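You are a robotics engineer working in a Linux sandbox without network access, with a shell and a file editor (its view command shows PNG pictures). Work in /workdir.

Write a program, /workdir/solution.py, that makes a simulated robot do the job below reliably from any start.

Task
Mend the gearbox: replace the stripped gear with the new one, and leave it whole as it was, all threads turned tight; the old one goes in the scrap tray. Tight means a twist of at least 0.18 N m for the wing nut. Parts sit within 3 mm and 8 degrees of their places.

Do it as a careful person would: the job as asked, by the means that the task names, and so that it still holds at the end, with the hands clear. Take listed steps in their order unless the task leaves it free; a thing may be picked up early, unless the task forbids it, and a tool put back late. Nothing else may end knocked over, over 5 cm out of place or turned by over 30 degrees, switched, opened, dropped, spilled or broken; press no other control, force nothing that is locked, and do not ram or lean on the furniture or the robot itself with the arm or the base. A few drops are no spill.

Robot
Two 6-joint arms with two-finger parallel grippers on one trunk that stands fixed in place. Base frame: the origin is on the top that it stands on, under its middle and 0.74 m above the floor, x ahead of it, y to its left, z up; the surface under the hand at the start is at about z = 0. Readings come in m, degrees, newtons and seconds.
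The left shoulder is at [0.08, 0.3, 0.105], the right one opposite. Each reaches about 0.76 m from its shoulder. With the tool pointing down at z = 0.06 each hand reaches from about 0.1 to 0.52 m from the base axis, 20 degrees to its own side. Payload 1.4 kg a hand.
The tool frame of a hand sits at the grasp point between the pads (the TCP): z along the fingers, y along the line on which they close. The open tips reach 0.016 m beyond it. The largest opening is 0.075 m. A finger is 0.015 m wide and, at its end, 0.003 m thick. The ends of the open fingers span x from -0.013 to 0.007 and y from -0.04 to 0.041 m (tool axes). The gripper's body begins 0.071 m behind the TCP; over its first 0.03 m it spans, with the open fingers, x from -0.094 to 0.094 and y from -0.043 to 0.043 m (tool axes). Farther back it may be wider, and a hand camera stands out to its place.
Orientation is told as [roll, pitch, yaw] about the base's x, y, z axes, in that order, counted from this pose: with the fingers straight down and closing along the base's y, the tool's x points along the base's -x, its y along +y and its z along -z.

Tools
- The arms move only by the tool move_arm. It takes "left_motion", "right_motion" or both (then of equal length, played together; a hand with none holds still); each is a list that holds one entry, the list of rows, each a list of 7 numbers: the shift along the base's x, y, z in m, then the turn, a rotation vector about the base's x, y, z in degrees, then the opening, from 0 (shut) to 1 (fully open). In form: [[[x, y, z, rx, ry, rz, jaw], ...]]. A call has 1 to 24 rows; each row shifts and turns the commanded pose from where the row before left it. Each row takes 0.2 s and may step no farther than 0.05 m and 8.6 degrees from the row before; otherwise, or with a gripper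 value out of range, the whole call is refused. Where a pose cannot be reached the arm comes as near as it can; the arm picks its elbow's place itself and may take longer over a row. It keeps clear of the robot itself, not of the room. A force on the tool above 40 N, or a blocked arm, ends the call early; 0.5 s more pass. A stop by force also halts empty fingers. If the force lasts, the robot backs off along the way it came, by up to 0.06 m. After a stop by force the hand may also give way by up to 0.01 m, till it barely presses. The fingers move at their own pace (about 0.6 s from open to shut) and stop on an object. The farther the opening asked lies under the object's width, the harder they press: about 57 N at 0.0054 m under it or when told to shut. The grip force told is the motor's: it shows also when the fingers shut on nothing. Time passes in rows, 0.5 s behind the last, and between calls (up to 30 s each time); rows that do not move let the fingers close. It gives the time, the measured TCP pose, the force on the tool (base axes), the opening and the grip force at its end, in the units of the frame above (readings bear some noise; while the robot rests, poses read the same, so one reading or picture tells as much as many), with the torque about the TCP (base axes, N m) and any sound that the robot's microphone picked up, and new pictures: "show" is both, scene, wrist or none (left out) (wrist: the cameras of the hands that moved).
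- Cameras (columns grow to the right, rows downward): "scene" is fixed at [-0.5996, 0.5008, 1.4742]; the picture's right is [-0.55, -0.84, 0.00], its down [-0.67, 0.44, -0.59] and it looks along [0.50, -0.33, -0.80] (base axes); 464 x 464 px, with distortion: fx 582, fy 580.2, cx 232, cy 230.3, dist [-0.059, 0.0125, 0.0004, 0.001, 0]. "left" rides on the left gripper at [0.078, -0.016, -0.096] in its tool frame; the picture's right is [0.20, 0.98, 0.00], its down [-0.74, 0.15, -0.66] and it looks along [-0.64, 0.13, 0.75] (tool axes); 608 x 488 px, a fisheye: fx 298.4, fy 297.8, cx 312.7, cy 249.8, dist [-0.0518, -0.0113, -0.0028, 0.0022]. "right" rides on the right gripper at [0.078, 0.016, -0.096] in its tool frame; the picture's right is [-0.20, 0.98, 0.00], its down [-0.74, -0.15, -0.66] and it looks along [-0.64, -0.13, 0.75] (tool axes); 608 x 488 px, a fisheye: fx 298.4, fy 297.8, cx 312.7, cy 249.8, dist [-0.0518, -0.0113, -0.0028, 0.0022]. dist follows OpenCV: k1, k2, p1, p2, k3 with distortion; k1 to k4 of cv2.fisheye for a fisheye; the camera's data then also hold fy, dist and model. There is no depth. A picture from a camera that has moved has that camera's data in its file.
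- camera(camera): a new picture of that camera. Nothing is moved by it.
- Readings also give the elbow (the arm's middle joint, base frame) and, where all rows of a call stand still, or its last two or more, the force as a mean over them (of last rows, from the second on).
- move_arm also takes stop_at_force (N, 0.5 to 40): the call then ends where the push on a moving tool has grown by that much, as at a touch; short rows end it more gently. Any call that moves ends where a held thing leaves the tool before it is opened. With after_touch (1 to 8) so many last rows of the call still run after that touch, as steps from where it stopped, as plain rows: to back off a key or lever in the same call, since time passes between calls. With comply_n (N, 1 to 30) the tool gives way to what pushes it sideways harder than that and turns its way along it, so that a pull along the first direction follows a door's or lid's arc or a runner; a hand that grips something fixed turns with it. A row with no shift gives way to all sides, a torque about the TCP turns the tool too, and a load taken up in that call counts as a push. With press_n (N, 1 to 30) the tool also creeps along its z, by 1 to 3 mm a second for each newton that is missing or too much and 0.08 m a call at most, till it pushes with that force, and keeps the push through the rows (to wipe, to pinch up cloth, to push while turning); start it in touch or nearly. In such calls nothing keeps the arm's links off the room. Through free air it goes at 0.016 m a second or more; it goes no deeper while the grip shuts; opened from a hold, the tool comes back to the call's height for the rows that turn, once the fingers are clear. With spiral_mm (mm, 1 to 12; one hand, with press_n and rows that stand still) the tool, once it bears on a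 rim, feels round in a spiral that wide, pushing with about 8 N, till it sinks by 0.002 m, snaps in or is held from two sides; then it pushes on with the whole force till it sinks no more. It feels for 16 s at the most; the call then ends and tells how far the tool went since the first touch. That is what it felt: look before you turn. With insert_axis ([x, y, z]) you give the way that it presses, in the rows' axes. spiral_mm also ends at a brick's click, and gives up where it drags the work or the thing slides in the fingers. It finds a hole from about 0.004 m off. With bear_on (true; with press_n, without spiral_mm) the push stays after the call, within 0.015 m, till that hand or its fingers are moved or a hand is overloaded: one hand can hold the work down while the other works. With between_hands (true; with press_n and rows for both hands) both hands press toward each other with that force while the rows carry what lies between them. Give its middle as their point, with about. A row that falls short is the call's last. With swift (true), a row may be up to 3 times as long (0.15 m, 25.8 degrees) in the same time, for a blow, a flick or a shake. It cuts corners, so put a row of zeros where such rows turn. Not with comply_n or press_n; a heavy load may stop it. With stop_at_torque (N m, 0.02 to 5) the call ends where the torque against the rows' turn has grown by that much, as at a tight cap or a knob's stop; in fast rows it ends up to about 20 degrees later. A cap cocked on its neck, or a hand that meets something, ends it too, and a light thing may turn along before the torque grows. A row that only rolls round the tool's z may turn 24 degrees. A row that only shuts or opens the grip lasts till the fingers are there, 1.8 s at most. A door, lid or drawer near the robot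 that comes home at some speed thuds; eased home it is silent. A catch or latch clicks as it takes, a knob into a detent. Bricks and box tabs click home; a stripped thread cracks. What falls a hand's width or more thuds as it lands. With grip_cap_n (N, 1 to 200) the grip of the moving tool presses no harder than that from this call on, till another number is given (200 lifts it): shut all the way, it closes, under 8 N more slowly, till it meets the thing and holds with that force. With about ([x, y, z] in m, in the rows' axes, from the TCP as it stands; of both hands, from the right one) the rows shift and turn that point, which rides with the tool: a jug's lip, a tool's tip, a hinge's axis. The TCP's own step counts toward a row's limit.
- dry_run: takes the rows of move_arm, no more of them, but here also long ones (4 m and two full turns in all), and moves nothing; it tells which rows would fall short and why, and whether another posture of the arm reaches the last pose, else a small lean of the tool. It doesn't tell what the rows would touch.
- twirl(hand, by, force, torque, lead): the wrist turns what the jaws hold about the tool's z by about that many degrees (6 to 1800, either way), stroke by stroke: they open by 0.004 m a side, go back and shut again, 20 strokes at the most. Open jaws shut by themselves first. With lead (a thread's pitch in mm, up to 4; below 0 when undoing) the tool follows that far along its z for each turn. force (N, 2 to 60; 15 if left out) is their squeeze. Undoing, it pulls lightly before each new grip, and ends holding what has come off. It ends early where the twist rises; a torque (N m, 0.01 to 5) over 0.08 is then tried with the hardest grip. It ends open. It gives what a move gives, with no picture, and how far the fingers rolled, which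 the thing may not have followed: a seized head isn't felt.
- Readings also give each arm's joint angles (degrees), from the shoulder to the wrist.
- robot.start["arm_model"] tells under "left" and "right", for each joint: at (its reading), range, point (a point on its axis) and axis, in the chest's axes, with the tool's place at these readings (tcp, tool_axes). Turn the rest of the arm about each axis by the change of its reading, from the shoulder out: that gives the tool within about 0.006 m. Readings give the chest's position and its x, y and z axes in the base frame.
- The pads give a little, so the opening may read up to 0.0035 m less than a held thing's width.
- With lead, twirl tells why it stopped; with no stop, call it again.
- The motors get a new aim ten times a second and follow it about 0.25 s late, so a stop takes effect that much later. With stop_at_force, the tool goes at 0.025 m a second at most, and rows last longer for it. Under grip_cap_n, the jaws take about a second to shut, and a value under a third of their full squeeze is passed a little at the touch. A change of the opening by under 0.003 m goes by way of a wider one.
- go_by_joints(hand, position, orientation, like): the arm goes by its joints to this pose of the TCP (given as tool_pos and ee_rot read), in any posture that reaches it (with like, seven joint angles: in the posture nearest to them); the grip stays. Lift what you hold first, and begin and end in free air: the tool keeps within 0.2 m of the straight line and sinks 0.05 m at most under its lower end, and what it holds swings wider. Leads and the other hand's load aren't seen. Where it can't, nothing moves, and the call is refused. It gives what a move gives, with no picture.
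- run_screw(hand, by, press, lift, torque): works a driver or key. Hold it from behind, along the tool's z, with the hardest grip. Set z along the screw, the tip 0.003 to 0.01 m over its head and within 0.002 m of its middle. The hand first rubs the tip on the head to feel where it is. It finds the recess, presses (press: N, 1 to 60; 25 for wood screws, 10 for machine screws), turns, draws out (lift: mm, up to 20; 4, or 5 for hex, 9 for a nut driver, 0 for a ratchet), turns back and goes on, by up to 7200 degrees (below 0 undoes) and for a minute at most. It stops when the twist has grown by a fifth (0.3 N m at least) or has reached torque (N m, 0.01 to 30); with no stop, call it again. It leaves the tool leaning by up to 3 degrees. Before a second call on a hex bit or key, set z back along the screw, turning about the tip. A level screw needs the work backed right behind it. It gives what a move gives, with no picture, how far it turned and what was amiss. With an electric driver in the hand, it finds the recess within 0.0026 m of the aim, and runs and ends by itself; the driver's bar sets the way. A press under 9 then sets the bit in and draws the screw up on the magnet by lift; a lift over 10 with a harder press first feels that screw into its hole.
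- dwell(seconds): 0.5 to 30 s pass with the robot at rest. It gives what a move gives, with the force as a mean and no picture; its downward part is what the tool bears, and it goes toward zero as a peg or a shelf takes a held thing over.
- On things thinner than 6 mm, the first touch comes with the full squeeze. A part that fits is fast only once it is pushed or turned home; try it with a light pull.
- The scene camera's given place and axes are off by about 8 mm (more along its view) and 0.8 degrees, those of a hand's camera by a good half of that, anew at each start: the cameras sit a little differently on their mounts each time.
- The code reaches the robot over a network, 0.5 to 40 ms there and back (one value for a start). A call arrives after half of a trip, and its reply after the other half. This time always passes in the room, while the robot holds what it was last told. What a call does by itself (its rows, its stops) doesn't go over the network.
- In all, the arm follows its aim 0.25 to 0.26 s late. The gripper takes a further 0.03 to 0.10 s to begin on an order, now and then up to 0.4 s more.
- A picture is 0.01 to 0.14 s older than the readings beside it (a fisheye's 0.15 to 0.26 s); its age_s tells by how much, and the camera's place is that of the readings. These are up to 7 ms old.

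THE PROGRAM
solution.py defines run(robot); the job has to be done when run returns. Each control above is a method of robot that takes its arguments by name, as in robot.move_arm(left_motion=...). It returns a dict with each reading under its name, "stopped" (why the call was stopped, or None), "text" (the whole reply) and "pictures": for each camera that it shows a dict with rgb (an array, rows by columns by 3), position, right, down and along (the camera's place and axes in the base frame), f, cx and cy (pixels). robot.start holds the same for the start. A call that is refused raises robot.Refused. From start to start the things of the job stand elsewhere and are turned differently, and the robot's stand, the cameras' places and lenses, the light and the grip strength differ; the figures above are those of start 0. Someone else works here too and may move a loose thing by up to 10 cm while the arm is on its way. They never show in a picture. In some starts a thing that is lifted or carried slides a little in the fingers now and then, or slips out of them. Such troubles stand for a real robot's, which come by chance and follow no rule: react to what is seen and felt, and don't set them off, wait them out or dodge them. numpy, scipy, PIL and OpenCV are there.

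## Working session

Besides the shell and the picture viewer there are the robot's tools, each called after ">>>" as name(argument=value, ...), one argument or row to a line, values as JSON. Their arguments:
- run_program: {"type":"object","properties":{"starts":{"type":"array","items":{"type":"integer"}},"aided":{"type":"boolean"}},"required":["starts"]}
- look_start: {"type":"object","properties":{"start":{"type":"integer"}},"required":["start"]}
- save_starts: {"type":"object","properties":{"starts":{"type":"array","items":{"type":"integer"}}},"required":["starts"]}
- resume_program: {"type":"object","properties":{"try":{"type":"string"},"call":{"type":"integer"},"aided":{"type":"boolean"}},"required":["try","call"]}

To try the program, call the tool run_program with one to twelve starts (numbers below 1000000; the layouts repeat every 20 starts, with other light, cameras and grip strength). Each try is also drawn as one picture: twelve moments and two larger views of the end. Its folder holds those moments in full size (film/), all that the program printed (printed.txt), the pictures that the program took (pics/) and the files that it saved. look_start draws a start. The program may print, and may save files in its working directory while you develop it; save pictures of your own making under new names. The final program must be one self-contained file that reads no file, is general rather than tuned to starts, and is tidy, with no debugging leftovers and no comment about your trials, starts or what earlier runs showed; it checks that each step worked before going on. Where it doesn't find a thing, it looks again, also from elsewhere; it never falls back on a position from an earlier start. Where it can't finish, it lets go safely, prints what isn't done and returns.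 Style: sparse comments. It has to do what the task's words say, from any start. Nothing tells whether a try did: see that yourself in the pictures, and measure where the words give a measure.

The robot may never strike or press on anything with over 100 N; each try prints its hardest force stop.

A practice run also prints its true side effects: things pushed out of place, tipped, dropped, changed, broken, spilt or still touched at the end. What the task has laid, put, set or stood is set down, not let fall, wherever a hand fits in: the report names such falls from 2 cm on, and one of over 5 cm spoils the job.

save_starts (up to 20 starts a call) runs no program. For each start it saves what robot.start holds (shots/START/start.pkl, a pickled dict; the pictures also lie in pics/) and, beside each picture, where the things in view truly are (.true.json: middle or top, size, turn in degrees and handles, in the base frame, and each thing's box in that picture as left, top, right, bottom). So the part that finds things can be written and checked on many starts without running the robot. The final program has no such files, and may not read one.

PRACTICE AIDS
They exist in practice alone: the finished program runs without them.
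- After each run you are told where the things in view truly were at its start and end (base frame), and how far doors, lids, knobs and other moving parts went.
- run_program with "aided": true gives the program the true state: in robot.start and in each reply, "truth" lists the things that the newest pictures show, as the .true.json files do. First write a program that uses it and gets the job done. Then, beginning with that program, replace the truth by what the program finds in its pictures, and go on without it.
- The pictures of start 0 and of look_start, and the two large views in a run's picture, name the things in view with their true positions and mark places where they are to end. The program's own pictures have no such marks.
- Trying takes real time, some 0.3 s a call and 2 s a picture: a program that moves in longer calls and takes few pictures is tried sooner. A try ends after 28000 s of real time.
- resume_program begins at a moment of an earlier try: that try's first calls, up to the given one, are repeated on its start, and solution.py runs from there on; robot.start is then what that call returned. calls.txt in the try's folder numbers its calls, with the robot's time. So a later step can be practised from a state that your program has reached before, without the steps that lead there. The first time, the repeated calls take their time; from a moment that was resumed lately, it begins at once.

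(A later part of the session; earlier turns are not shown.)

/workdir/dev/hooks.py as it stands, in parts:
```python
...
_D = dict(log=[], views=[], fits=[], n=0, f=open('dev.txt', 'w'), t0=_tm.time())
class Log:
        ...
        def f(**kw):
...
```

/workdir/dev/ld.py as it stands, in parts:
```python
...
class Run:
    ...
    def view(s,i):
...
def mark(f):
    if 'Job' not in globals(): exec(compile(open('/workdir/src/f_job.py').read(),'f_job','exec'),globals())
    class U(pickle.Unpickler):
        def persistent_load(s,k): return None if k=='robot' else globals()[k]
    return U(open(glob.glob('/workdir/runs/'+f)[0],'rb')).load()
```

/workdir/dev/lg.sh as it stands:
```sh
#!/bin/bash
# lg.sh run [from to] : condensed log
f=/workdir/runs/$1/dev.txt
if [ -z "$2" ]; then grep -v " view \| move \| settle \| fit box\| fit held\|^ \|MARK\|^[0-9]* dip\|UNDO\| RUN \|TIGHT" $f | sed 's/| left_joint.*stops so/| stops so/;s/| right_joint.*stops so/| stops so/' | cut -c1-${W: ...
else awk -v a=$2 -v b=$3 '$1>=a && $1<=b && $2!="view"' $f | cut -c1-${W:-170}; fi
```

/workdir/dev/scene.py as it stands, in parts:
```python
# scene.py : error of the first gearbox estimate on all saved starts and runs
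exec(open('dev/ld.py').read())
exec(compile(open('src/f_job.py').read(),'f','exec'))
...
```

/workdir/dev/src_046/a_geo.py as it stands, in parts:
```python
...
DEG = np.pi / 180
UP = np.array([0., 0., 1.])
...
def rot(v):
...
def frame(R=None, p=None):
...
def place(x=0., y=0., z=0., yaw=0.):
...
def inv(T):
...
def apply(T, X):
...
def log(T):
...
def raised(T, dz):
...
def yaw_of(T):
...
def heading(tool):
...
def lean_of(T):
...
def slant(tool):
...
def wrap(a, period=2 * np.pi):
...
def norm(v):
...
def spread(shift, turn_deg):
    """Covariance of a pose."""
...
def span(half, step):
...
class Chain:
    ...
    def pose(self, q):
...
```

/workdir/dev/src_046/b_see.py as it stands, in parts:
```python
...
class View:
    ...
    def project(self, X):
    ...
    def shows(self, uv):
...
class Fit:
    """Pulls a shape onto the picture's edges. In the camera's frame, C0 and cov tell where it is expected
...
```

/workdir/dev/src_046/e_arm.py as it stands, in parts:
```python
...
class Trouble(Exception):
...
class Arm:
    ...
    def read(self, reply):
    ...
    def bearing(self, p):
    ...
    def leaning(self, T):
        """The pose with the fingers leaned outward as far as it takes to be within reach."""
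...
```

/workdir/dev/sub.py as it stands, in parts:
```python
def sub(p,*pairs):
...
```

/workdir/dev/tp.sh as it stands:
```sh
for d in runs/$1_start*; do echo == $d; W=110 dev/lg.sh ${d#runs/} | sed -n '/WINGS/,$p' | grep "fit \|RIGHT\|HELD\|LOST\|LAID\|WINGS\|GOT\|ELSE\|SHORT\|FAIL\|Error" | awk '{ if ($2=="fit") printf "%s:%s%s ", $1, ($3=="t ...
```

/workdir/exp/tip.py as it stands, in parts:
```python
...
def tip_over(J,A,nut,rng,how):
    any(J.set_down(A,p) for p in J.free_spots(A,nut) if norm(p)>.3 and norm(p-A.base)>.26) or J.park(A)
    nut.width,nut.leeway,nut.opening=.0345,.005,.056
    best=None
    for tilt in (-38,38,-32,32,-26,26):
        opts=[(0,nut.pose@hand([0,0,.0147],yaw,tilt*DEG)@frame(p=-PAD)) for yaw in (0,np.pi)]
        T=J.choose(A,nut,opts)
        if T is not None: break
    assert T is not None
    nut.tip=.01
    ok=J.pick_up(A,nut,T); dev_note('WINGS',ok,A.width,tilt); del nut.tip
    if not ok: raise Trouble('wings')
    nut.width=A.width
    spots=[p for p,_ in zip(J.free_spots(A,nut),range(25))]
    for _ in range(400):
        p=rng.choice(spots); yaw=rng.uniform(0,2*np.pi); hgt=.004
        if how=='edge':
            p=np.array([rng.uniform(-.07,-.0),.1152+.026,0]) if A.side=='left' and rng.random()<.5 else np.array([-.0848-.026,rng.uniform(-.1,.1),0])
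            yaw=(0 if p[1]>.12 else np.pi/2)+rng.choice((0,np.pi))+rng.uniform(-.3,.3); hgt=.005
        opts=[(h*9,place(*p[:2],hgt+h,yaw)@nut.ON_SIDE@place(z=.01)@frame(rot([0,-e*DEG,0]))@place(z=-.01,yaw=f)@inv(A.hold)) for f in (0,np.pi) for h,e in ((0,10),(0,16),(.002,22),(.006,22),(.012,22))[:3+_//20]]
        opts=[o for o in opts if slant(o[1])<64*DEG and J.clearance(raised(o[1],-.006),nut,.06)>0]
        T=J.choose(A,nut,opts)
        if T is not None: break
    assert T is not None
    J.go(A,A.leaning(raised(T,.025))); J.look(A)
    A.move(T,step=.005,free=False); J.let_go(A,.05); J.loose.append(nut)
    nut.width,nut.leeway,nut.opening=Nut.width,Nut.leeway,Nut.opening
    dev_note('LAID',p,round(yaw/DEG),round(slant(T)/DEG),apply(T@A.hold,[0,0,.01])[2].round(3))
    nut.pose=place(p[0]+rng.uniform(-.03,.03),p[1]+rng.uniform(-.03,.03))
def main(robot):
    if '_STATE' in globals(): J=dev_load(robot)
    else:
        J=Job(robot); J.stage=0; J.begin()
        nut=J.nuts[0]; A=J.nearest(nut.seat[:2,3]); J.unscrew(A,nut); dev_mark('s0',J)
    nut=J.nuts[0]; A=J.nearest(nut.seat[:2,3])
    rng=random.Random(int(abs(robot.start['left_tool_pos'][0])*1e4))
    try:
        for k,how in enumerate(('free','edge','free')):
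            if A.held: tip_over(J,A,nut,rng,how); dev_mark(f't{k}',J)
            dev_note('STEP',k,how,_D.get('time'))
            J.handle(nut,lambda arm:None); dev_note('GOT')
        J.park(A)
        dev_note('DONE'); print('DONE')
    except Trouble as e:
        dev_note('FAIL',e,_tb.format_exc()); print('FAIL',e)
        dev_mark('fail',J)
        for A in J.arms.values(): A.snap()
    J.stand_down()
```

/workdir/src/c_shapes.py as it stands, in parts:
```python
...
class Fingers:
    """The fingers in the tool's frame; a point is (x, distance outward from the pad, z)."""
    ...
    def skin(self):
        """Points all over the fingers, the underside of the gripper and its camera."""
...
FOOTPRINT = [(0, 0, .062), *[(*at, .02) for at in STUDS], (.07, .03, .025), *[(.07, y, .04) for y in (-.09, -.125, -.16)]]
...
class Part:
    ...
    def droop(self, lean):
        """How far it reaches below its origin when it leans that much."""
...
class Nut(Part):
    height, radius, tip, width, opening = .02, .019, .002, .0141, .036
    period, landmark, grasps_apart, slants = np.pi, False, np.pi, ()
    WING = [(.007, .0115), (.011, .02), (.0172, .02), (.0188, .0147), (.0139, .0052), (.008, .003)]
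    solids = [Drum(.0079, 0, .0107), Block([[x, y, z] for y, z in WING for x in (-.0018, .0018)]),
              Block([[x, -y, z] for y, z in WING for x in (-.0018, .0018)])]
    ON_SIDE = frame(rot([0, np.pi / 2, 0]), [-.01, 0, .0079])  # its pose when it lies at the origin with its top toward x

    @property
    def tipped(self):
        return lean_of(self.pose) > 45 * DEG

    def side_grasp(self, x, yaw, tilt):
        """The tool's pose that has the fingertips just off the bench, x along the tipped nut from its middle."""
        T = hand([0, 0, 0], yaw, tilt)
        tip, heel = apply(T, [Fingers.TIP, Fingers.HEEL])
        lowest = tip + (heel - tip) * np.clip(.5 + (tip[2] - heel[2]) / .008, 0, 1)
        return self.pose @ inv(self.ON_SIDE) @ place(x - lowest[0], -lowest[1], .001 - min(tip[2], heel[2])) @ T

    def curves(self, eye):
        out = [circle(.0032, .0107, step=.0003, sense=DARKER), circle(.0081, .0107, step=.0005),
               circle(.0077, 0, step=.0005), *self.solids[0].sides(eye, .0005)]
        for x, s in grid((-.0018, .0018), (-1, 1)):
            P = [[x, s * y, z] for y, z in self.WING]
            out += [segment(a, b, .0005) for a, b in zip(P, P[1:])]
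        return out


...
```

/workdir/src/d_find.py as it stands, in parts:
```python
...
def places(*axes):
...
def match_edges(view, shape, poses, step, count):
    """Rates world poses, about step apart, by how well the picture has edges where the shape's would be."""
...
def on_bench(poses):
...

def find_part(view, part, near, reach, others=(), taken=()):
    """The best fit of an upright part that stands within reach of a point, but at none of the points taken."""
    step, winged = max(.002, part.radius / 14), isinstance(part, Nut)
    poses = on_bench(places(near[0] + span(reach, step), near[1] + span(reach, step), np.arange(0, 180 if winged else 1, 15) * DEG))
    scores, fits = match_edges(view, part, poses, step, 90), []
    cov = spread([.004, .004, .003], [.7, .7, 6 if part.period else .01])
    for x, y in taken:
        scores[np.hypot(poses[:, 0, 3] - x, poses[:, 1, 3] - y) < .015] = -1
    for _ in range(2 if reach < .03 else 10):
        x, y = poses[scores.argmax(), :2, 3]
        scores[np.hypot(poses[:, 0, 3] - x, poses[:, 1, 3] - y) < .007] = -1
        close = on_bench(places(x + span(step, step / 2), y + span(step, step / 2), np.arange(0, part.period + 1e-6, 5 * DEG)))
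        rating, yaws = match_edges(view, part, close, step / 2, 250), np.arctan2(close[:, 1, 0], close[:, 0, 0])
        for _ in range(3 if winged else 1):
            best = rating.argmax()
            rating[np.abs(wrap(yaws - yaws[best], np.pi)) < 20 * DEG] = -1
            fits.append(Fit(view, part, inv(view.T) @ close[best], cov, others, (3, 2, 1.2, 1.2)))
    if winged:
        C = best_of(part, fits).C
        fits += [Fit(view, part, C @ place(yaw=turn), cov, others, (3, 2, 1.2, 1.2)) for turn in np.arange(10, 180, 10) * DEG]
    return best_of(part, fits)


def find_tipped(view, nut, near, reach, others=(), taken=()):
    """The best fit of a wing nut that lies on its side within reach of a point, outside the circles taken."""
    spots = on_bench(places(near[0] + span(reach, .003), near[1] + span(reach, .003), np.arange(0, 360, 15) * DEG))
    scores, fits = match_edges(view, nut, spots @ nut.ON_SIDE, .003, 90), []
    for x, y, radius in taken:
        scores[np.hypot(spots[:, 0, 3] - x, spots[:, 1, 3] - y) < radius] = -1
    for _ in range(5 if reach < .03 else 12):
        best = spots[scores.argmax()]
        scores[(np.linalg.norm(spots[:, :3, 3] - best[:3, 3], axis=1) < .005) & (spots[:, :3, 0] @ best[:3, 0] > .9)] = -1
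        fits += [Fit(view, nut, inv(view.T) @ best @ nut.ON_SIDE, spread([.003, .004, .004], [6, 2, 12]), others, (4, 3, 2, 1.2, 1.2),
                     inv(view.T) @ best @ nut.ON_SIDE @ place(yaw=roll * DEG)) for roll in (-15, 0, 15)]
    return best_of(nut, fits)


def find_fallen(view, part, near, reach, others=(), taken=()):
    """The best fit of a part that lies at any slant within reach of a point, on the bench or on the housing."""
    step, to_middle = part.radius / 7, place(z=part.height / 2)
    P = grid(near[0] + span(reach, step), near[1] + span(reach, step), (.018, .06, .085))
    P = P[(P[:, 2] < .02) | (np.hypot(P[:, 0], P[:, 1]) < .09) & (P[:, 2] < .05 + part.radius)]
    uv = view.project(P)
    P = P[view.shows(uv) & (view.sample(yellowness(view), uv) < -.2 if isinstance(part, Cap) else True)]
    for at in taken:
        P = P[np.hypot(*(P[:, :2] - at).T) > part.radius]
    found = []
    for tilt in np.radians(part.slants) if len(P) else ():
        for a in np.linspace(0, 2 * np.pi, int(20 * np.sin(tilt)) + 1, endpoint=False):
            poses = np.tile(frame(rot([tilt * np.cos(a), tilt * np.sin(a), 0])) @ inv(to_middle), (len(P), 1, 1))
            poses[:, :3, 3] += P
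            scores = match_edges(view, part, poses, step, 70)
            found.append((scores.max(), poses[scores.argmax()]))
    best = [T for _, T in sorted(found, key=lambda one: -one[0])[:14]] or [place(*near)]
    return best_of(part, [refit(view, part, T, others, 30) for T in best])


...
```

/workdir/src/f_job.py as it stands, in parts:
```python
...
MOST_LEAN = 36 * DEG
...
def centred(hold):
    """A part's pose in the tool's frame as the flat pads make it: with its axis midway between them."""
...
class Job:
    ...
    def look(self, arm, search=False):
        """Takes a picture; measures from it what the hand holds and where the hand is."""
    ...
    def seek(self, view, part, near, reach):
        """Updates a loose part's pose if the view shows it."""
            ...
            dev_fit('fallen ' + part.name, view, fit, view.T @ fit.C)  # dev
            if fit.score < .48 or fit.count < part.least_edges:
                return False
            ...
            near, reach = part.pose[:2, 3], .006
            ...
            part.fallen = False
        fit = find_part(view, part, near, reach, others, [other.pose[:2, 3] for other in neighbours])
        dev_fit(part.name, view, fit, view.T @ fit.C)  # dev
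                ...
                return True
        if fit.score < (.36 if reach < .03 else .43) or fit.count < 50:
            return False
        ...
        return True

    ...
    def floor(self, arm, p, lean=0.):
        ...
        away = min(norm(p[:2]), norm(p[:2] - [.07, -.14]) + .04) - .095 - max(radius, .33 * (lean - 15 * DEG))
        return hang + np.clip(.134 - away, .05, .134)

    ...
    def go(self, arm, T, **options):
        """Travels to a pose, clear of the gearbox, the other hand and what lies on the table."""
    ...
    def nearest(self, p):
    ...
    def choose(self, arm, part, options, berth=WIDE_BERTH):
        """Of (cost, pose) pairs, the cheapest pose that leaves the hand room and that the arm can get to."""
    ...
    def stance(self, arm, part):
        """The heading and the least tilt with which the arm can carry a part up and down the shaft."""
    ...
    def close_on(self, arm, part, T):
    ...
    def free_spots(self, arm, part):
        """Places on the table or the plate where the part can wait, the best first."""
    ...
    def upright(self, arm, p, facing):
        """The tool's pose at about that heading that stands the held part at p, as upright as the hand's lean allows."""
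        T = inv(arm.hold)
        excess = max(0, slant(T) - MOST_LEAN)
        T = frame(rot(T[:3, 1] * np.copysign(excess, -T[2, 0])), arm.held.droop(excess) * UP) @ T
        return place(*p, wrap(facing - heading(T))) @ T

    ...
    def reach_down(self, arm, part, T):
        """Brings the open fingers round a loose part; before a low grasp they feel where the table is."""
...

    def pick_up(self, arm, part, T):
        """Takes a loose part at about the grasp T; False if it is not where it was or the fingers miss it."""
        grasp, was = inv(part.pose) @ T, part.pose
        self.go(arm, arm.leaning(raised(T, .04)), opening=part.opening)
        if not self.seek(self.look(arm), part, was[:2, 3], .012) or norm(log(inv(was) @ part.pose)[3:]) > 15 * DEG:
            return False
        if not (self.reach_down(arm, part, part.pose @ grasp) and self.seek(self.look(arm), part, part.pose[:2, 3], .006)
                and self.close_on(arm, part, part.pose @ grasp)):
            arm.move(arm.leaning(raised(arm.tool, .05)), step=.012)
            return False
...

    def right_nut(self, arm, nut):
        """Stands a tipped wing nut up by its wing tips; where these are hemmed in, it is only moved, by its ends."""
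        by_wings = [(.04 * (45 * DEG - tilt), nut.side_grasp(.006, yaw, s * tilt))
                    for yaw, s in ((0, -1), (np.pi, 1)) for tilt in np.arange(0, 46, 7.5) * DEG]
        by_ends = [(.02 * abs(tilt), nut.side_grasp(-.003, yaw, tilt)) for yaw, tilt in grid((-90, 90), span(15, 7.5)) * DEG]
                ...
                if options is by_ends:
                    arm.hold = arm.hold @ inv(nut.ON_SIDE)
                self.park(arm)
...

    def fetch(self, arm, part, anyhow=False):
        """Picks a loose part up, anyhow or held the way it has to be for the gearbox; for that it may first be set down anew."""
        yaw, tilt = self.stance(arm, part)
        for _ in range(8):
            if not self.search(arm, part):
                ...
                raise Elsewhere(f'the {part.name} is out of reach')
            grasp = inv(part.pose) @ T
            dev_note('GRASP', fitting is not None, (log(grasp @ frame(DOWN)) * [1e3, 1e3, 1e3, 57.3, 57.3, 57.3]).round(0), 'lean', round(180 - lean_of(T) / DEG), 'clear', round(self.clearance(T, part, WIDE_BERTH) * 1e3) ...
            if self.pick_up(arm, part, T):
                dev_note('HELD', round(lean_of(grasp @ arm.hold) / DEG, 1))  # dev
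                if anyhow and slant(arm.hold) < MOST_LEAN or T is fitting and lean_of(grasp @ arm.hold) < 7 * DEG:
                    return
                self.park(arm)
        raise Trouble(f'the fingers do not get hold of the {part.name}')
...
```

```bash
cd /workdir; cat > /tmp/e.py <<'E'
exec(open('dev/sub.py').read())
sub('src/c_shapes.py',
("""    ON_SIDE = frame(rot([0, np.pi / 2, 0]), [-.01, 0, .0079])  # its pose when it lies at the origin with its top toward x
""","""    # tipped toward x, it lies on its barrel or is propped on its wings
    RESTS = [frame(rot([0, lean * DEG, 0]), z * UP) @ place(z=-.01) for lean, z in ((90, .0079), (123, .007))]
"""),
("""    def side_grasp(self, x, yaw, tilt):""","""    def footing(self, T):
        \"\"\"The level frame on the bench under a nut that is tipped at pose T.\"\"\"
        return place(*apply(T, .01 * UP) - .0075 * UP, np.arctan2(T[1, 2], T[0, 2]))

    def side_grasp(self, x, yaw, tilt):"""),
("return self.pose @ inv(self.ON_SIDE) @ place(x","return self.footing(self.pose) @ place(x"))
src=open('src/d_find.py').read()
a=src.index('def find_tipped'); b=src.index('def find_fallen')
src=src[:a]+'''def find_tipped(view, nut, near, reach, others=(), taken=()):
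    """The best fit of a wing nut that has tipped over within reach of a point, outside the circles taken."""
    spots = on_bench(places(near[0] + span(reach, .003), near[1] + span(reach, .003), np.arange(0, 360, 15) * DEG))
    spots, fits = spots[outside(spots, taken)], []
    for rest, rolls in zip(nut.RESTS, ((-15, 0, 15), (0,))):
        scores, cov = match_edges(view, nut, spots @ rest, .003, 90), spread([.003, .004, .004], [6, 3, 3 + max(rolls) / 2])
        for _ in range(5 if reach < .03 else 10):
            best = spots[scores.argmax()]
            scores[(np.linalg.norm(spots[:, :3, 3] - best[:3, 3], axis=1) < .005) & (spots[:, :3, 0] @ best[:3, 0] > .9)] = -1
            C = inv(view.T) @ best @ rest
            fits += [Fit(view, nut, C, cov, others, (4, 3, 2, 1.2, 1.2), C @ place(yaw=roll * DEG)) for roll in rolls]
    return max(fits, key=lambda fit: fit.score * (fit.count > 100))


'''+src[b:]
open('src/d_find.py','w').write(src)
sub('src/d_find.py',
('''def find_part(view, part, near, reach, others=(), taken=()):
    """The best fit of an upright part that stands within reach of a point, but at none of the points taken."""''',
'''def outside(poses, circles):
    return np.all([np.hypot(poses[:, 0, 3] - x, poses[:, 1, 3] - y) >= radius for x, y, radius in [(0, 0, 0), *circles]], 0)


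def find_part(view, part, near, reach, others=(), taken=()):
    """The best fit of an upright part that stands within reach of a point, outside the circles taken."""'''),
("""    for x, y in taken:
        scores[np.hypot(poses[:, 0, 3] - x, poses[:, 1, 3] - y) < .015] = -1
""","""    scores[~outside(poses, taken)] = -1
"""),
("""    spots, fits = spots[outside(spots, taken)], []
""","""    fits = []
"""),
("""        scores, cov = match_edges(view, nut, spots @ rest, .003, 90), spread([.003, .004, .004], [6, 3, 3 + max(rolls) / 2])
""","""        scores = np.where(outside(spots, taken), match_edges(view, nut, spots @ rest, .003, 90), -1)
        cov = spread([.003, .004, .004], [6, 3, 3 + max(rolls) / 2])
"""))
src=open('src/f_job.py').read()
a=src.index("        fit = find_part(view, part, near, reach, others, ["); b=src.index("        if fit.score < (.36 if reach")
src=src[:a]+'''        taken = [(*other.pose[:2, 3], .015) for other in neighbours]
        if isinstance(part, Nut):
            taken += [*FOOTPRINT, (*self.tray, .09)]
        fit = find_part(view, part, near, reach, others, taken)
        dev_fit(part.name, view, fit, view.T @ fit.C)  # dev
        if isinstance(part, Nut) and fit.score < .55:
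            lying = find_tipped(view, part, near, reach + .009, others, taken + [(*other.pose[:2, 3], other.radius) for other in neighbours])
            dev_fit('tipped ' + part.name, view, lying, part.footing(view.T @ lying.C))  # dev
            if lying.count > 100 and lying.score > (max(.42, fit.score) if part.tipped and reach < .03 else max(.51, fit.score + .08)):
                T = view.T @ lying.C
                part.pose = part.footing(T) @ min(part.RESTS, key=lambda rest: abs(lean_of(rest) - lean_of(T)))
                return True
'''+src[b:]
open('src/f_job.py','w').write(src)
sub('src/f_job.py',
("arm.hold = arm.hold @ inv(nut.ON_SIDE)","arm.hold = arm.hold @ inv(nut.pose) @ nut.footing(nut.pose)"),
("for tilt in np.arange(0, 46, 7.5) * DEG]","for tilt in np.arange(0, 40, 3) * DEG]"),
("(.04 * (45 * DEG - tilt), nut.side_grasp(.006,","(-.06 * tilt, nut.side_grasp(.005,"),
("""        excess = max(0, slant(T) - MOST_LEAN)
        T = frame(rot(T[:3, 1] * np.copysign(excess, -T[2, 0])), arm.held.droop(excess) * UP) @ T
""","""        extra = np.clip(slant(T) - MOST_LEAN - 32 * DEG, 0, 16 * DEG) if isinstance(arm.held, Nut) else 0.
        excess = max(0, slant(T) - MOST_LEAN - extra)
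        T = frame(rot(T[:3, 1] * np.copysign(excess, -T[2, 0])), (arm.held.droop(excess) + .04 * extra) * UP) @ T
"""),
("""        return hang + np.clip(.134 - away, .05, .134)""","""        return max(hang, .1 * np.sin(lean) - .06 * np.cos(lean)) + np.clip(.134 - away, .05, .134)"""),
("""        grasp, was = inv(part.pose) @ T, part.pose
        self.go(arm, arm.leaning(raised(T, .04)), opening=part.opening)
        if not self.seek(self.look(arm), part, was[:2, 3], .012) or norm(log(inv(was) @ part.pose)[3:]) > 15 * DEG:
            return False
        if not (self.reach_down(arm, part, part.pose @ grasp) and self.seek(self.look(arm), part, part.pose[:2, 3], .006)
                and self.close_on(arm, part, part.pose @ grasp)):
""","""        grasp = inv(part.pose) @ T
        self.go(arm, arm.leaning(raised(T, .04)), opening=part.opening)
        if not self.still_there(arm, part, .012, 15 * DEG):
            return False
        if not (self.reach_down(arm, part, part.pose @ grasp) and self.still_there(arm, part, .006, 30 * DEG)
                and self.close_on(arm, part, part.pose @ grasp)):
"""),
("""    def pick_up(self, arm, part, T):""","""    def still_there(self, arm, part, reach, turn):
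        was = part.pose
        return self.seek(self.look(arm), part, was[:2, 3], reach) and norm(log(inv(was) @ part.pose)[3:]) < turn

    def pick_up(self, arm, part, T):"""),
("""        yaw, tilt = self.stance(arm, part)
        for _ in range(8):""","""        yaw, tilt = self.stance(arm, part)
        for _ in range(12):"""))
E
python /tmp/e.py
cat > /tmp/b.py <<'E'
exec(open('dev/ld.py').read())
k=int(sys.argv[1])
for s,p,lo,hi in ((0,(-.293,.472),121,171),(6,(-.293,.595),122,150),(7,(-.284,.577),120,150),(3,(-.05,.154),117,121),(8,(-.037,.168),119,147),(4,(-.004,.239),309,312))[k::2]:
    R=Run(f'049_start{s}'); J=mark(f'049_start{s}/mark_t0_*.pkl'); nut=J.nuts[0]; out=[]
    def dev_fit(name,view,fit,d): out.append(f"{name[0]}{fit.score:.2f}")
    for i,d in enumerate(R.views):
        if lo<=d['n']<=hi and d['side']=='left':
            nut.pose=place(*p); v=R.view(i)
            if not v.shows(v.project(np.array([*p,0.]))): continue
            ok=J.seek(v,nut,np.array(p),.012); out.append(f"{int(ok)}/{round(lean_of(nut.pose)/DEG)}/{round(yaw_of(nut.footing(nut.pose))/DEG)} |")
    print(s,*out,flush=True)
if k:
    J=mark(f'048_start3/mark_s0_*.pkl'); nut=J.nuts[0]; A=J.arms['left']
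    class Rb:
        def dry_run(s,**k): return dict(text="")
    A.robot=Rb(); J.is_clear=lambda *a:True
    nut.opening=.056
    for yaw,s in ((0,-1),(np.pi,1)):
      for tilt in (15,27,33,39):
        nut.pose=nut.RESTS[1]; A.hold=centred(inv(nut.side_grasp(.005,yaw,s*tilt*DEG))@nut.pose); A.held=nut
        res=[]
        for p in [p for p,_ in zip(J.free_spots(A,nut),range(40))][::8]:
            U=J.upright(A,p,A.bearing(p))
            T=J.choose(A,nut,[(.008*abs(spin)**1.5,J.upright(A,p,A.bearing(p)+spin)) for spin in span(100,20)*DEG])
            res.append(None if T is None else round(wrap(heading(T)-A.bearing(p))/DEG))
        X=apply(U,Fingers(.056).skin()); N=U@A.hold
        print(round(yaw),tilt,res,'slant',round(slant(U)/DEG),'nut lean',round(lean_of(N)/DEG),'gap',(N[2,3]-.0079*np.sin(lean_of(N))).round(4),'low',X[:,2].min().round(4),(X[:,2]-.12*np.linalg.norm(X-U[:3,3],axis=1)).min().round(4))
E
(timeout 200 python /tmp/b.py 0 > /tmp/b0.txt 2>&1 &  timeout 200 python /tmp/b.py 1 > /tmp/b1.txt 2>&1; wait); cat /tmp/b0.txt /tmp/b1.txt
```

```text
0 f0.33 t0.58 1/123/-144 | f0.35 t0.55 1/123/-143 | f0.38 t0.60 1/123/-144 | f0.44 t0.54 1/123/-134 | f0.32 t0.62 1/123/-143 | f0.30 t0.62 1/123/-144 | f0.32 t0.59 1/123/-144 | f0.40 t0.60 1/123/-144 | f0.30 t0.60 1/123/-144 | f0.28 t0.64 1/123/-144 | f0.37 t0.62 1/123/-143 | f0.29 t0.59 1/123/-144 | f0.30 t0.61 1/123/-145 | f0.34 t0.65 1/123/-141 | f0.36 t0.57 1/123/-144 | f0.32 t0.55 1/123/-140 | f0.36 t0.59 1/123/-143 | f0.30 t0.53 1/123/-142 | f0.36 t0.61 1/123/-144 | f0.33 t0.59 1/123/-135 | f0.32 t0.57 1/123/-146 |
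7 f0.34 t0.61 1/123/-148 | f0.33 t0.70 1/123/-147 | f0.31 t0.52 1/123/-144 | f0.28 t0.69 1/123/-147 | f0.30 t0.54 1/123/-143 | f0.31 t0.67 1/123/-147 | f0.29 t0.50 0/0/0 | f0.34 t0.71 1/123/-148 | f0.29 t0.50 0/0/0 | f0.30 t0.68 1/123/-147 | f0.36 t0.48 0/0/0 | f0.32 t0.69 1/123/-147 | f0.32 t0.51 0/0/0 |
8 f0.33 t0.61 1/123/108 | f0.29 t0.64 1/123/108 | f0.33 t0.64 1/123/110 | f0.28 t0.64 1/123/109 | f0.41 t0.62 1/123/109 | f0.36 t0.59 1/123/109 | f0.32 t0.65 1/123/110 | f0.40 t0.61 1/123/109 | f0.29 t0.76 1/123/109 | f0.39 t0.61 1/123/108 | f0.30 t0.64 1/123/109 | f0.34 t0.61 1/123/109 | f0.31 t0.62 1/123/109 |
6 f0.31 t0.59 1/123/23 | f0.32 t0.62 1/123/22 | f0.45 t0.60 1/123/17 | f0.30 t0.58 1/123/23 | f0.35 t0.63 1/123/23 | f0.37 t0.64 1/123/22 | f0.27 t0.57 1/123/23 | f0.32 t0.65 1/123/22 | f0.36 t0.64 1/123/21 | f0.42 t0.58 1/123/17 | f0.30 t0.55 1/123/22 | f0.33 t0.63 1/123/22 | f0.34 t0.65 1/123/22 |
3 f0.31 t0.52 1/123/-142 | f0.37 t0.54 1/123/-142 |
4 f0.25 t0.60 1/123/-124 |
0 15 [None, None, None, None, None] slant 52 nut lean 56 gap 0.0204 low 0.0067 -0.0088
0 27 [None, None, None, None, None] slant 52 nut lean 44 gap 0.0189 low 0.0043 -0.0113
0 33 [None, None, None, None, None] slant 52 nut lean 38 gap 0.018 low 0.0042 -0.0114
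0 39 [None, None, None, None, None] slant 52 nut lean 32 gap 0.0171 low 0.0039 -0.0117
3 15 [None, None, None, None, None] slant 52 nut lean 56 gap 0.0204 low 0.0015 -0.0133
3 27 [None, None, None, None, None] slant 52 nut lean 44 gap 0.0189 low 0.0021 -0.0126
3 33 [None, None, None, None, None] slant 52 nut lean 38 gap 0.018 low 0.0021 -0.0127
3 39 [None, None, None, None, None] slant 52 nut lean 32 gap 0.0171 low 0.0017 -0.013
```

```bash
cd /workdir; cat > /tmp/e.py <<'E'
exec(open('dev/sub.py').read())
sub('src/f_job.py',("0, 16 * DEG) if isinstance","0, 14 * DEG) if isinstance"),(".04 * extra",".062 * extra"))
sub('exp/tip.py',("@nut.ON_SIDE@","@nut.RESTS[0]@"),("enumerate(('free','edge','free'))","enumerate(('free','edge'))"),
("rng.random()<.5 else","rng.random()<.8 else"),
("    nut=J.nuts[0]; A=J.nearest(nut.seat[:2,3])\n    rng","""    nut=J.nuts[0]; A=J.nearest(nut.seat[:2,3])
    look=J.look
    def limited(arm,search=False):
        if len(_D['log'])>290 and not _D.get('cut'): _D['cut']=1; raise Trouble('time')
        return look(arm,search)
    Job.look=lambda s,arm,search=False,f=Job.look: f(s,arm,search) if len(_D['log'])<290 or _D.get('cut') else limited(arm)
    rng"""))
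E
python /tmp/e.py; grep -n "_D\b" dev/hooks.py | head -8; sed -i 's/\[k::2\]:/[k::2][:0]:/' /tmp/b.py; python /tmp/b.py 1
```

```text
3:_D = dict(log=[], views=[], fits=[], n=0, f=open('dev.txt', 'w'), t0=_tm.time())
7:        _D['log'].append(('start', {}, s._strip(robot.start)))
14:            r = getattr(s._r, name)(**kw); _D['log'].append((name, kw, s._strip(r))); _D['n'] += 1
15:            if r.get('truth'): _D['truth'] = r['truth']
16:            if 'time_s' in r: _D['time'] = r['time_s']
20:    print(_D['n'], *a, file=_D['f'], flush=True)
22:    view.id = len(_D['views'])
23:    _D['views'].append(dict(n=_D['n'], side=arm.side if arm else 'scene', T=view.T.copy(), mount=arm and arm.mount, width=arm and arm.width, q=arm and arm.q, lag=arm and arm.lag, truth=_D.get('truth'), fits=[], view=view))
0 15 [20, 20, 60, 40, -40] slant 50 nut lean 58 gap 0.0246 low 0.0151 -0.0005
0 27 [20, 20, 60, 40, -40] slant 50 nut lean 46 gap 0.0231 low 0.0129 -0.0027
0 33 [20, 20, 60, 40, -40] slant 50 nut lean 40 gap 0.0223 low 0.0129 -0.0027
0 39 [20, 20, 60, 40, -40] slant 50 nut lean 34 gap 0.0214 low 0.0126 -0.0029
3 15 [80, 80, -80, -80, -80] slant 50 nut lean 58 gap 0.0246 low 0.0095 -0.0053
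3 27 [80, 80, -80, -80, -80] slant 50 nut lean 46 gap 0.0231 low 0.0103 -0.0045
3 33 [80, 80, -80, -80, -80] slant 50 nut lean 40 gap 0.0223 low 0.0103 -0.0045
3 39 [80, 80, -80, -80, -80] slant 50 nut lean 34 gap 0.0214 low 0.0101 -0.0047
```

```bash
cd /workdir; python dev/build.py exp/tip.py
```

```text
(no output)
```

>>> run_program(
  starts=[0,1,3,4,5,6,7,8],
)

```text
start 0: the program ran to its end; ended at 288 s after 160 calls; force stops 0; side effects: none; picture: runs/050_start0/film.png
truly, at the start (base frame, m): new gear middle [0.27, 0.321, 0.018], turned 151.0 degrees; gearbox cover middle [0.31, 0.05, 0.072], turned -90.0 degrees; wing nut middle [0.31, 0.123, 0.073], turned -90.0 degrees; wing nut middle [0.31, -0.023, 0.073], turned -90.0 degrees; spline cap middle [0.31, 0.05, 0.108], turned -90.0 degrees; scrap tray top [0.32, -0.27, 0.004], turned -90.0 degrees; scrap tray middle [0.32, -0.27, 0.015], turned -90.0 degrees; leaflet middle [0.599, 0.079, 0.133], turned -70.0 degrees; parts bin middle [0.665, -0.48, 0.063], turned -88.0 degrees
truly, at the end (base frame, m): new gear middle [0.27, 0.321, 0.018], turned 151.0 degrees; gearbox cover middle [0.31, 0.05, 0.072], turned -90.0 degrees; wing nut middle [0.337, 0.244, 0.008], turned -111.0 degrees; wing nut middle [0.31, -0.023, 0.073], turned -90.0 degrees; spline cap middle [0.31, 0.05, 0.108], turned -90.0 degrees; scrap tray top [0.32, -0.27, 0.004], turned -90.0 degrees; scrap tray middle [0.32, -0.27, 0.015], turned -90.0 degrees; leaflet middle [0.599, 0.079, 0.133], turned -70.0 degrees; parts bin middle [0.665, -0.48, 0.063], turned -88.0 degrees
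FAIL the left hand cannot reach [0.04  0.223 0.067]
While clearing the left hand: the left hand cannot reach [0.04  0.223 0.085].

start 1: the program ran to its end; ended at 335 s after 312 calls; force stops 0; side effects: none; picture: runs/050_start1/film.png
truly, at the start (base frame, m): new gear middle [0.367, 0.334, 0.018], turned 166.0 degrees; gearbox cover middle [0.31, 0.1, 0.072], turned -90.0 degrees; wing nut middle [0.31, 0.173, 0.073], turned -90.0 degrees; wing nut middle [0.31, 0.027, 0.073], turned -90.0 degrees; spline cap middle [0.31, 0.1, 0.108], turned -90.0 degrees; scrap tray top [0.32, -0.22, 0.004], turned -90.0 degrees; scrap tray middle [0.32, -0.22, 0.015], turned -90.0 degrees; leaflet middle [0.651, 0.2, 0.133], turned -82.0 degrees; parts bin middle [0.665, -0.43, 0.063], turned -88.0 degrees
truly, at the end (base frame, m): new gear middle [0.367, 0.334, 0.018], turned 166.0 degrees; gearbox cover middle [0.31, 0.1, 0.072], turned -90.0 degrees; wing nut middle [0.129, 0.166, 0.01], turned 69.0 degrees; wing nut middle [0.31, 0.027, 0.073], turned -90.0 degrees; spline cap middle [0.31, 0.1, 0.108], turned -90.0 degrees; scrap tray top [0.32, -0.22, 0.004], turned -90.0 degrees; scrap tray middle [0.32, -0.22, 0.015], turned -90.0 degrees; parts bin middle [0.665, -0.43, 0.063], turned -88.0 degrees; leaflet middle [0.651, 0.2, 0.133], turned -82.0 degrees
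FAIL time

start 3: the program ran to its end; ended at 246 s after 138 calls; force stops 0; side effects: none; picture: runs/050_start3/film.png
truly, at the start (base frame, m): new gear middle [0.197, 0.381, 0.018], turned 158.0 degrees; gearbox cover middle [0.36, 0.1, 0.072], turned -90.0 degrees; wing nut middle [0.36, 0.173, 0.073], turned -90.0 degrees; wing nut middle [0.36, 0.027, 0.073], turned -90.0 degrees; spline cap middle [0.36, 0.1, 0.108], turned -90.0 degrees; scrap tray top [0.37, -0.22, 0.004], turned -90.0 degrees; scrap tray middle [0.37, -0.22, 0.015], turned -90.0 degrees; parts bin middle [0.715, -0.43, 0.063], turned -88.0 degrees; leaflet middle [0.668, -0.025, 0.133], turned -94.0 degrees
truly, at the end (base frame, m): new gear middle [0.197, 0.381, 0.018], turned 158.0 degrees; gearbox cover middle [0.36, 0.1, 0.072], turned -90.0 degrees; wing nut middle [0.317, 0.255, 0.008], turned 119.0 degrees; wing nut middle [0.36, 0.027, 0.073], turned -90.0 degrees; spline cap middle [0.36, 0.1, 0.108], turned -90.0 degrees; scrap tray top [0.37, -0.22, 0.004], turned -90.0 degrees; scrap tray middle [0.37, -0.22, 0.015], turned -90.0 degrees
FAIL there is no room for the first wing nut
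While clearing the left hand: there is no room for the first wing nut.

start 4: the program ran to its end; ended at 259 s after 146 calls; force stops 0; side effects: none; picture: runs/050_start4/film.png
truly, at the start (base frame, m): new gear middle [0.166, 0.222, 0.018], turned 91.0 degrees; gearbox cover middle [0.31, -0.05, 0.072], turned -90.0 degrees; wing nut middle [0.31, 0.023, 0.073], turned -90.0 degrees; wing nut middle [0.31, -0.123, 0.073], turned -90.0 degrees; spline cap middle [0.31, -0.05, 0.108], turned -90.0 degrees; scrap tray top [0.32, -0.37, 0.004], turned -90.0 degrees; scrap tray middle [0.32, -0.37, 0.015], turned -90.0 degrees; leaflet middle [0.564, -0.121, 0.133], turned -86.0 degrees; parts bin middle [0.665, -0.58, 0.063], turned -88.0 degrees
truly, at the end (base frame, m): new gear middle [0.166, 0.222, 0.018], turned 91.0 degrees; gearbox cover middle [0.31, -0.05, 0.072], turned -90.0 degrees; wing nut middle [0.33, 0.192, 0.007], turned 17.0 degrees; wing nut middle [0.31, -0.123, 0.073], turned -90.0 degrees; spline cap middle [0.31, -0.05, 0.108], turned -90.0 degrees; scrap tray top [0.32, -0.37, 0.004], turned -90.0 degrees; scrap tray middle [0.32, -0.37, 0.015], turned -90.0 degrees; leaflet middle [0.564, -0.121, 0.133], turned -86.0 degrees; parts bin middle [0.665, -0.58, 0.063], turned -88.0 degrees
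FAIL there is no room for the first wing nut
While clearing the left hand: there is no room for the first wing nut.

start 5: the program ran to its end; ended at 365 s after 183 calls; force stops 0; side effects: none; picture: runs/050_start5/film.png
truly, at the start (base frame, m): new gear middle [0.248, 0.303, 0.018], turned -165.0 degrees; gearbox cover middle [0.26, 0.1, 0.072], turned -90.0 degrees; wing nut middle [0.26, 0.173, 0.073], turned -90.0 degrees; wing nut middle [0.26, 0.027, 0.073], turned -90.0 degrees; spline cap middle [0.26, 0.1, 0.108], turned -90.0 degrees; scrap tray top [0.27, -0.22, 0.004], turned -90.0 degrees; scrap tray middle [0.27, -0.22, 0.015], turned -90.0 degrees; leaflet middle [0.57, 0.202, 0.133], turned -85.0 degrees; parts bin middle [0.615, -0.43, 0.063], turned -88.0 degrees
truly, at the end (base frame, m): new gear middle [0.248, 0.303, 0.018], turned -165.0 degrees; gearbox cover middle [0.26, 0.1, 0.072], turned -90.0 degrees; wing nut middle [0.041, 0.591, 0.008], turned 93.0 degrees; wing nut middle [0.26, 0.027, 0.073], turned -90.0 degrees; spline cap middle [0.26, 0.1, 0.108], turned -90.0 degrees; scrap tray top [0.27, -0.22, 0.004], turned -90.0 degrees; scrap tray middle [0.27, -0.22, 0.015], turned -90.0 degrees; leaflet middle [0.57, 0.202, 0.133], turned -85.0 degrees; parts bin middle [0.615, -0.43, 0.063], turned -88.0 degrees
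FAIL the fingers do not get hold of the first wing nut

start 6: the program ran to its end; ended at 516 s after 301 calls; force stops 0; side effects: none; picture: runs/050_start6/film.png
truly, at the start (base frame, m): new gear middle [0.265, 0.279, 0.018], turned -6.0 degrees; gearbox cover middle [0.26, 0.0, 0.072], turned -90.0 degrees; wing nut middle [0.26, 0.073, 0.073], turned -90.0 degrees; wing nut middle [0.26, -0.073, 0.073], turned -90.0 degrees; spline cap middle [0.26, 0.0, 0.108], turned -90.0 degrees; scrap tray top [0.27, -0.32, 0.004], turned -90.0 degrees; scrap tray middle [0.27, -0.32, 0.015], turned -90.0 degrees; leaflet middle [0.554, -0.058, 0.133], turned -87.0 degrees; parts bin middle [0.615, -0.53, 0.063], turned -88.0 degrees
truly, at the end (base frame, m): new gear middle [0.265, 0.279, 0.018], turned -6.0 degrees; gearbox cover middle [0.26, 0.0, 0.072], turned -90.0 degrees; wing nut middle [0.177, 0.148, 0.007], turned -110.0 degrees; wing nut middle [0.26, -0.073, 0.073], turned -90.0 degrees; spline cap middle [0.26, 0.0, 0.108], turned -90.0 degrees; scrap tray top [0.27, -0.32, 0.004], turned -90.0 degrees; scrap tray middle [0.27, -0.32, 0.015], turned -90.0 degrees; parts bin middle [0.615, -0.53, 0.063], turned -88.0 degrees; leaflet middle [0.554, -0.058, 0.133], turned -87.0 degrees
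FAIL time

start 7: the program ran to its end; ended at 380 s after 189 calls; force stops 0; side effects: none; picture: runs/050_start7/film.png
truly, at the start (base frame, m): new gear middle [0.305, 0.205, 0.018], turned -171.0 degrees; gearbox cover middle [0.31, 0.0, 0.072], turned -90.0 degrees; wing nut middle [0.31, 0.073, 0.073], turned -90.0 degrees; wing nut middle [0.31, -0.073, 0.073], turned -90.0 degrees; spline cap middle [0.31, 0.0, 0.108], turned -90.0 degrees; scrap tray top [0.32, -0.32, 0.004], turned -90.0 degrees; scrap tray middle [0.32, -0.32, 0.015], turned -90.0 degrees; leaflet middle [0.596, -0.135, 0.133], turned -83.0 degrees; parts bin middle [0.665, -0.53, 0.063], turned -88.0 degrees
truly, at the end (base frame, m): new gear middle [0.305, 0.205, 0.018], turned -171.0 degrees; gearbox cover middle [0.31, 0.0, 0.072], turned -90.0 degrees; wing nut middle [-0.071, 0.514, 0.007], turned 107.0 degrees; wing nut middle [0.31, -0.073, 0.073], turned -90.0 degrees; spline cap middle [0.31, 0.0, 0.108], turned -90.0 degrees; scrap tray top [0.32, -0.32, 0.004], turned -90.0 degrees; scrap tray middle [0.32, -0.32, 0.015], turned -90.0 degrees; leaflet middle [0.596, -0.135, 0.133], turned -83.0 degrees; parts bin middle [0.665, -0.53, 0.063], turned -88.0 degrees
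FAIL the left hand cannot reach [-0.394  0.515  0.05 ]
While clearing the left hand: there is no room for the first wing nut.
While clearing the left hand: the left hand cannot reach [-0.391  0.517  0.066].

start 8: the program ran to its end; ended at 467 s after 285 calls; force stops 0; side effects: none; picture: runs/050_start8/film.png
truly, at the start (base frame, m): new gear middle [0.437, 0.369, 0.018], turned 110.0 degrees; gearbox cover middle [0.36, 0.1, 0.072], turned -90.0 degrees; wing nut middle [0.36, 0.173, 0.073], turned -90.0 degrees; wing nut middle [0.36, 0.027, 0.073], turned -90.0 degrees; spline cap middle [0.36, 0.1, 0.108], turned -90.0 degrees; scrap tray top [0.37, -0.22, 0.004], turned -90.0 degrees; scrap tray middle [0.37, -0.22, 0.015], turned -90.0 degrees; leaflet middle [0.685, 0.073, 0.133], turned -84.0 degrees; parts bin middle [0.715, -0.43, 0.063], turned -88.0 degrees
truly, at the end (base frame, m): new gear middle [0.437, 0.369, 0.018], turned 110.0 degrees; gearbox cover middle [0.36, 0.1, 0.072], turned -90.0 degrees; wing nut middle [0.334, 0.276, 0.01], turned 174.0 degrees; wing nut middle [0.36, 0.027, 0.073], turned -90.0 degrees; spline cap middle [0.36, 0.1, 0.108], turned -90.0 degrees; scrap tray top [0.37, -0.22, 0.004], turned -90.0 degrees; scrap tray middle [0.37, -0.22, 0.015], turned -90.0 degrees
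DONE
```

```bash
cd /workdir; dev/tp.sh 050 | sed 's/[0-9]*:u0\.[0-3][0-9]* //g'
```

```text
== runs/050_start0
[109 WINGS True 0.0364 -38] [117 LAID [-0.2805  0.4814  0.    ] 216 30 0.014] 119:T0.32 119:T0.57 [120 RIGHT True 39 -69] 122:T0.53 126:T0.55 [132 HELD 0.0364] 141:T0.21 143:T0.2 143:u0.42 143:T0.62 [144 RIGHT True 27 -97] 146:T0.51 150:T0.52 [155 FAIL the left hand cannot reach [0.04  0.223 0] 
== runs/050_start1
[110 WINGS True 0.0364 -38] [117 LAID [-0.2466  0.5086  0.    ] 285 30 0.014] 119:T0.28 119:u0.43 119:T0.62 [120 RIGHT True 39 28] 122:T0.65 126:T0.58 [132 HELD 0.0356] [135 SHORT time_s: 242.2 | left_tool_pos: [0.1676, ] [135 LOST first wing nut [-0.1394  0.01    0.0807] ] 139:S0.21 139:T0.4 141:T0.14 141:u0.7 [206 ELSEWHERE the first wing nut is out of reach] 210:u0.67 [223 ELSEWHERE the first wing nut is out of reach] 227:u0.77 [286 ELSEWHERE the first wing nut is out of reach] 290:u0.6 [303 ELSEWHERE the first wing nut is out of reach] [306 FAIL time Traceback (most recent call last):] 
== runs/050_start3
[108 WINGS True 0.0364 -38] [115 LAID [-0.0358  0.1668  0.    ] 215 35 0.012] 117:T0.37 117:T0.53 [118 RIGHT True 39 50] 120:T0.56 124:T0.52 [130 HELD 0.0359] [130 FAIL there is no room for the first wing nut T] [135 SHORT time_s: 240.8 | left_tool_pos: [0.3059, ] 
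== runs/050_start4
[114 WINGS True 0.0365 -38] [122 LAID [0.013  0.2293 0.    ] 107 35 0.012] 124:T0.66 [125 RIGHT True 36 -48] 127:T0.6 131:T0.61 [137 HELD 0.0361] [137 FAIL there is no room for the first wing nut T] [142 SHORT time_s: 250.2 | left_tool_pos: [0.3269, ] 
== runs/050_start5
[109 WINGS True 0.0363 -38] [117 LAID [-0.2009  0.4915  0.    ] 188 35 0.012] 119:T0.74 [120 RIGHT True 39 -93] 122:T0.44 124:T0.74 [125 RIGHT True 39 -95] 127:T0.46 129:T0.75 [130 RIGHT True 39 -93] 132:T0.47 134:T0.35 134:T0.72 [135 RIGHT True 39 -93] 137:T0.45 139:T0.71 [140 RIGHT True 39 -93] 142:T0.44 144:T0.71 [145 RIGHT True 39 -94] 147:T0.44 149:T0.75 [150 RIGHT True 39 -93] 152:T0.44 154:T0.72 [155 RIGHT True 39 -92] 157:T0.48 159:T0.72 [160 RIGHT True 39 -93] 162:T0.4 164:T0.73 [165 RIGHT True 39 -93] 167:T0.48 169:T0.74 [170 RIGHT True 39 -92] 172:T0.43 174:T0.76 [175 RIGHT True 39 -93] 177:T0.46 [177 FAIL the fingers do not get hold of the first ] 
== runs/050_start6
[114 WINGS True 0.0364 -38] [121 LAID [-0.307   0.5859  0.    ] 18 35 0.012] 123:T0.65 [124 RIGHT True 39 92] 126:T0.58 130:T0.52 [136 HELD 0.0364] 145:T0.3 147:T0.32 147:T0.53 [148 RIGHT True 33 -45] 150:T0.62 154:T0.63 [160 HELD 0.0364] 170:T0.48 172:T0.37 172:u0.41 172:T0.49 174:T0.42 174:T0.48 176:T0.55 [180 RIGHT True 30 25] 182:T0.45 [184 SHORT time_s: 330.4 | left_tool_pos: [0.2237, ] 186:T0.4 190:T0.48 [191 RIGHT True 39 29] 193:T0.51 [194 SHORT time_s: 347.6 | left_tool_pos: [0.2249, ] 198:T0.46 [202 RIGHT True 30 23] 204:T0.46 [205 SHORT time_s: 362.8 | left_tool_pos: [0.2255, ] 209:T0.51 [210 RIGHT True 36 28] 212:T0.42 214:T0.54 [218 RIGHT True 30 25] 220:T0.41 222:T0.48 [226 RIGHT True 30 23] 228:T0.45 [230 SHORT time_s: 400.1 | left_tool_pos: [0.2254, ] 232:T0.55 [238 HELD 0.0361] 247:u0.52 247:T0.27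 249:u0.69 252:u0.64 256:u0.53 256:T0.37 [260 HELD 0.8] [260 GOT] 
269:u0.49 269:T0.3 272:u0.74 274:u0.65 [280 WINGS True 0.0364 -38] [288 LAID [-0.0611  0.1412  0.    ] 163 29 0.019] 290:T0.4 290:T0.74 [294 RIGHT True 27 33] [295 FAIL time Traceback (most recent call last):] 
== runs/050_start7
[111 WINGS True 0.0363 -38] [118 LAID [-0.273   0.5932  0.    ] 216 35 0.012] 120:T0.3 120:T0.6 [121 RIGHT True 39 -65] 123:T0.46 127:T0.58 130:T0.66 [131 RIGHT True 39 -65] 133:T0.43 135:u0.41 135:T0.58 [136 RIGHT True 39 -65] 138:T0.46 140:T0.57 [141 RIGHT True 39 -65] 143:T0.47 147:T0.56 155:T0.02 155:T0.54 [156 RIGHT True 39 -89] 158:T0.44 162:T0.53 170:T0.39 170:u0.4 170:T0.54 [171 RIGHT True 33 71] 173:T0.57 177:T0.59 [182 FAIL the left hand cannot reach [-0.394  0.515] [187 SHORT time_s: 378.3 | left_tool_pos: [-0.0691,] 
== runs/050_start8
[114 WINGS True 0.0364 -38] [122 LAID [-0.0316  0.1508  0.    ] 112 35 0.012] 124:T0.66 [125 RIGHT True 36 -65] 127:T0.62 131:T0.57 [137 HELD 0.0364] 146:T0.55 149:T0.65 [150 RIGHT True 15 69] 152:T0.66 156:T0.55 [162 HELD 0.0356] 171:u0.6 173:u0.71 176:u0.63 180:u0.52 180:T0.36 [186 HELD 0.3] [186 GOT] 
194:u0.66 197:u0.74 199:u0.65 [205 WINGS True 0.0364 -38] [213 LAID [-0.1108  0.0806  0.    ] 76 30 0.025] 215:T0.32 215:u0.4 215:T0.74 [216 RIGHT False 8 6] 218:T0.66 222:T0.58 [228 HELD 0.0139] 236:T0.73 238:T0.75 [239 RIGHT True 12 60] 241:T0.65 245:T0.52 [251 HELD 0.035] 260:u0.65 262:u0.67 265:u0.62 269:u0.57 [273 HELD 0.9] [273 GOT] 
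281:u0.64 
```

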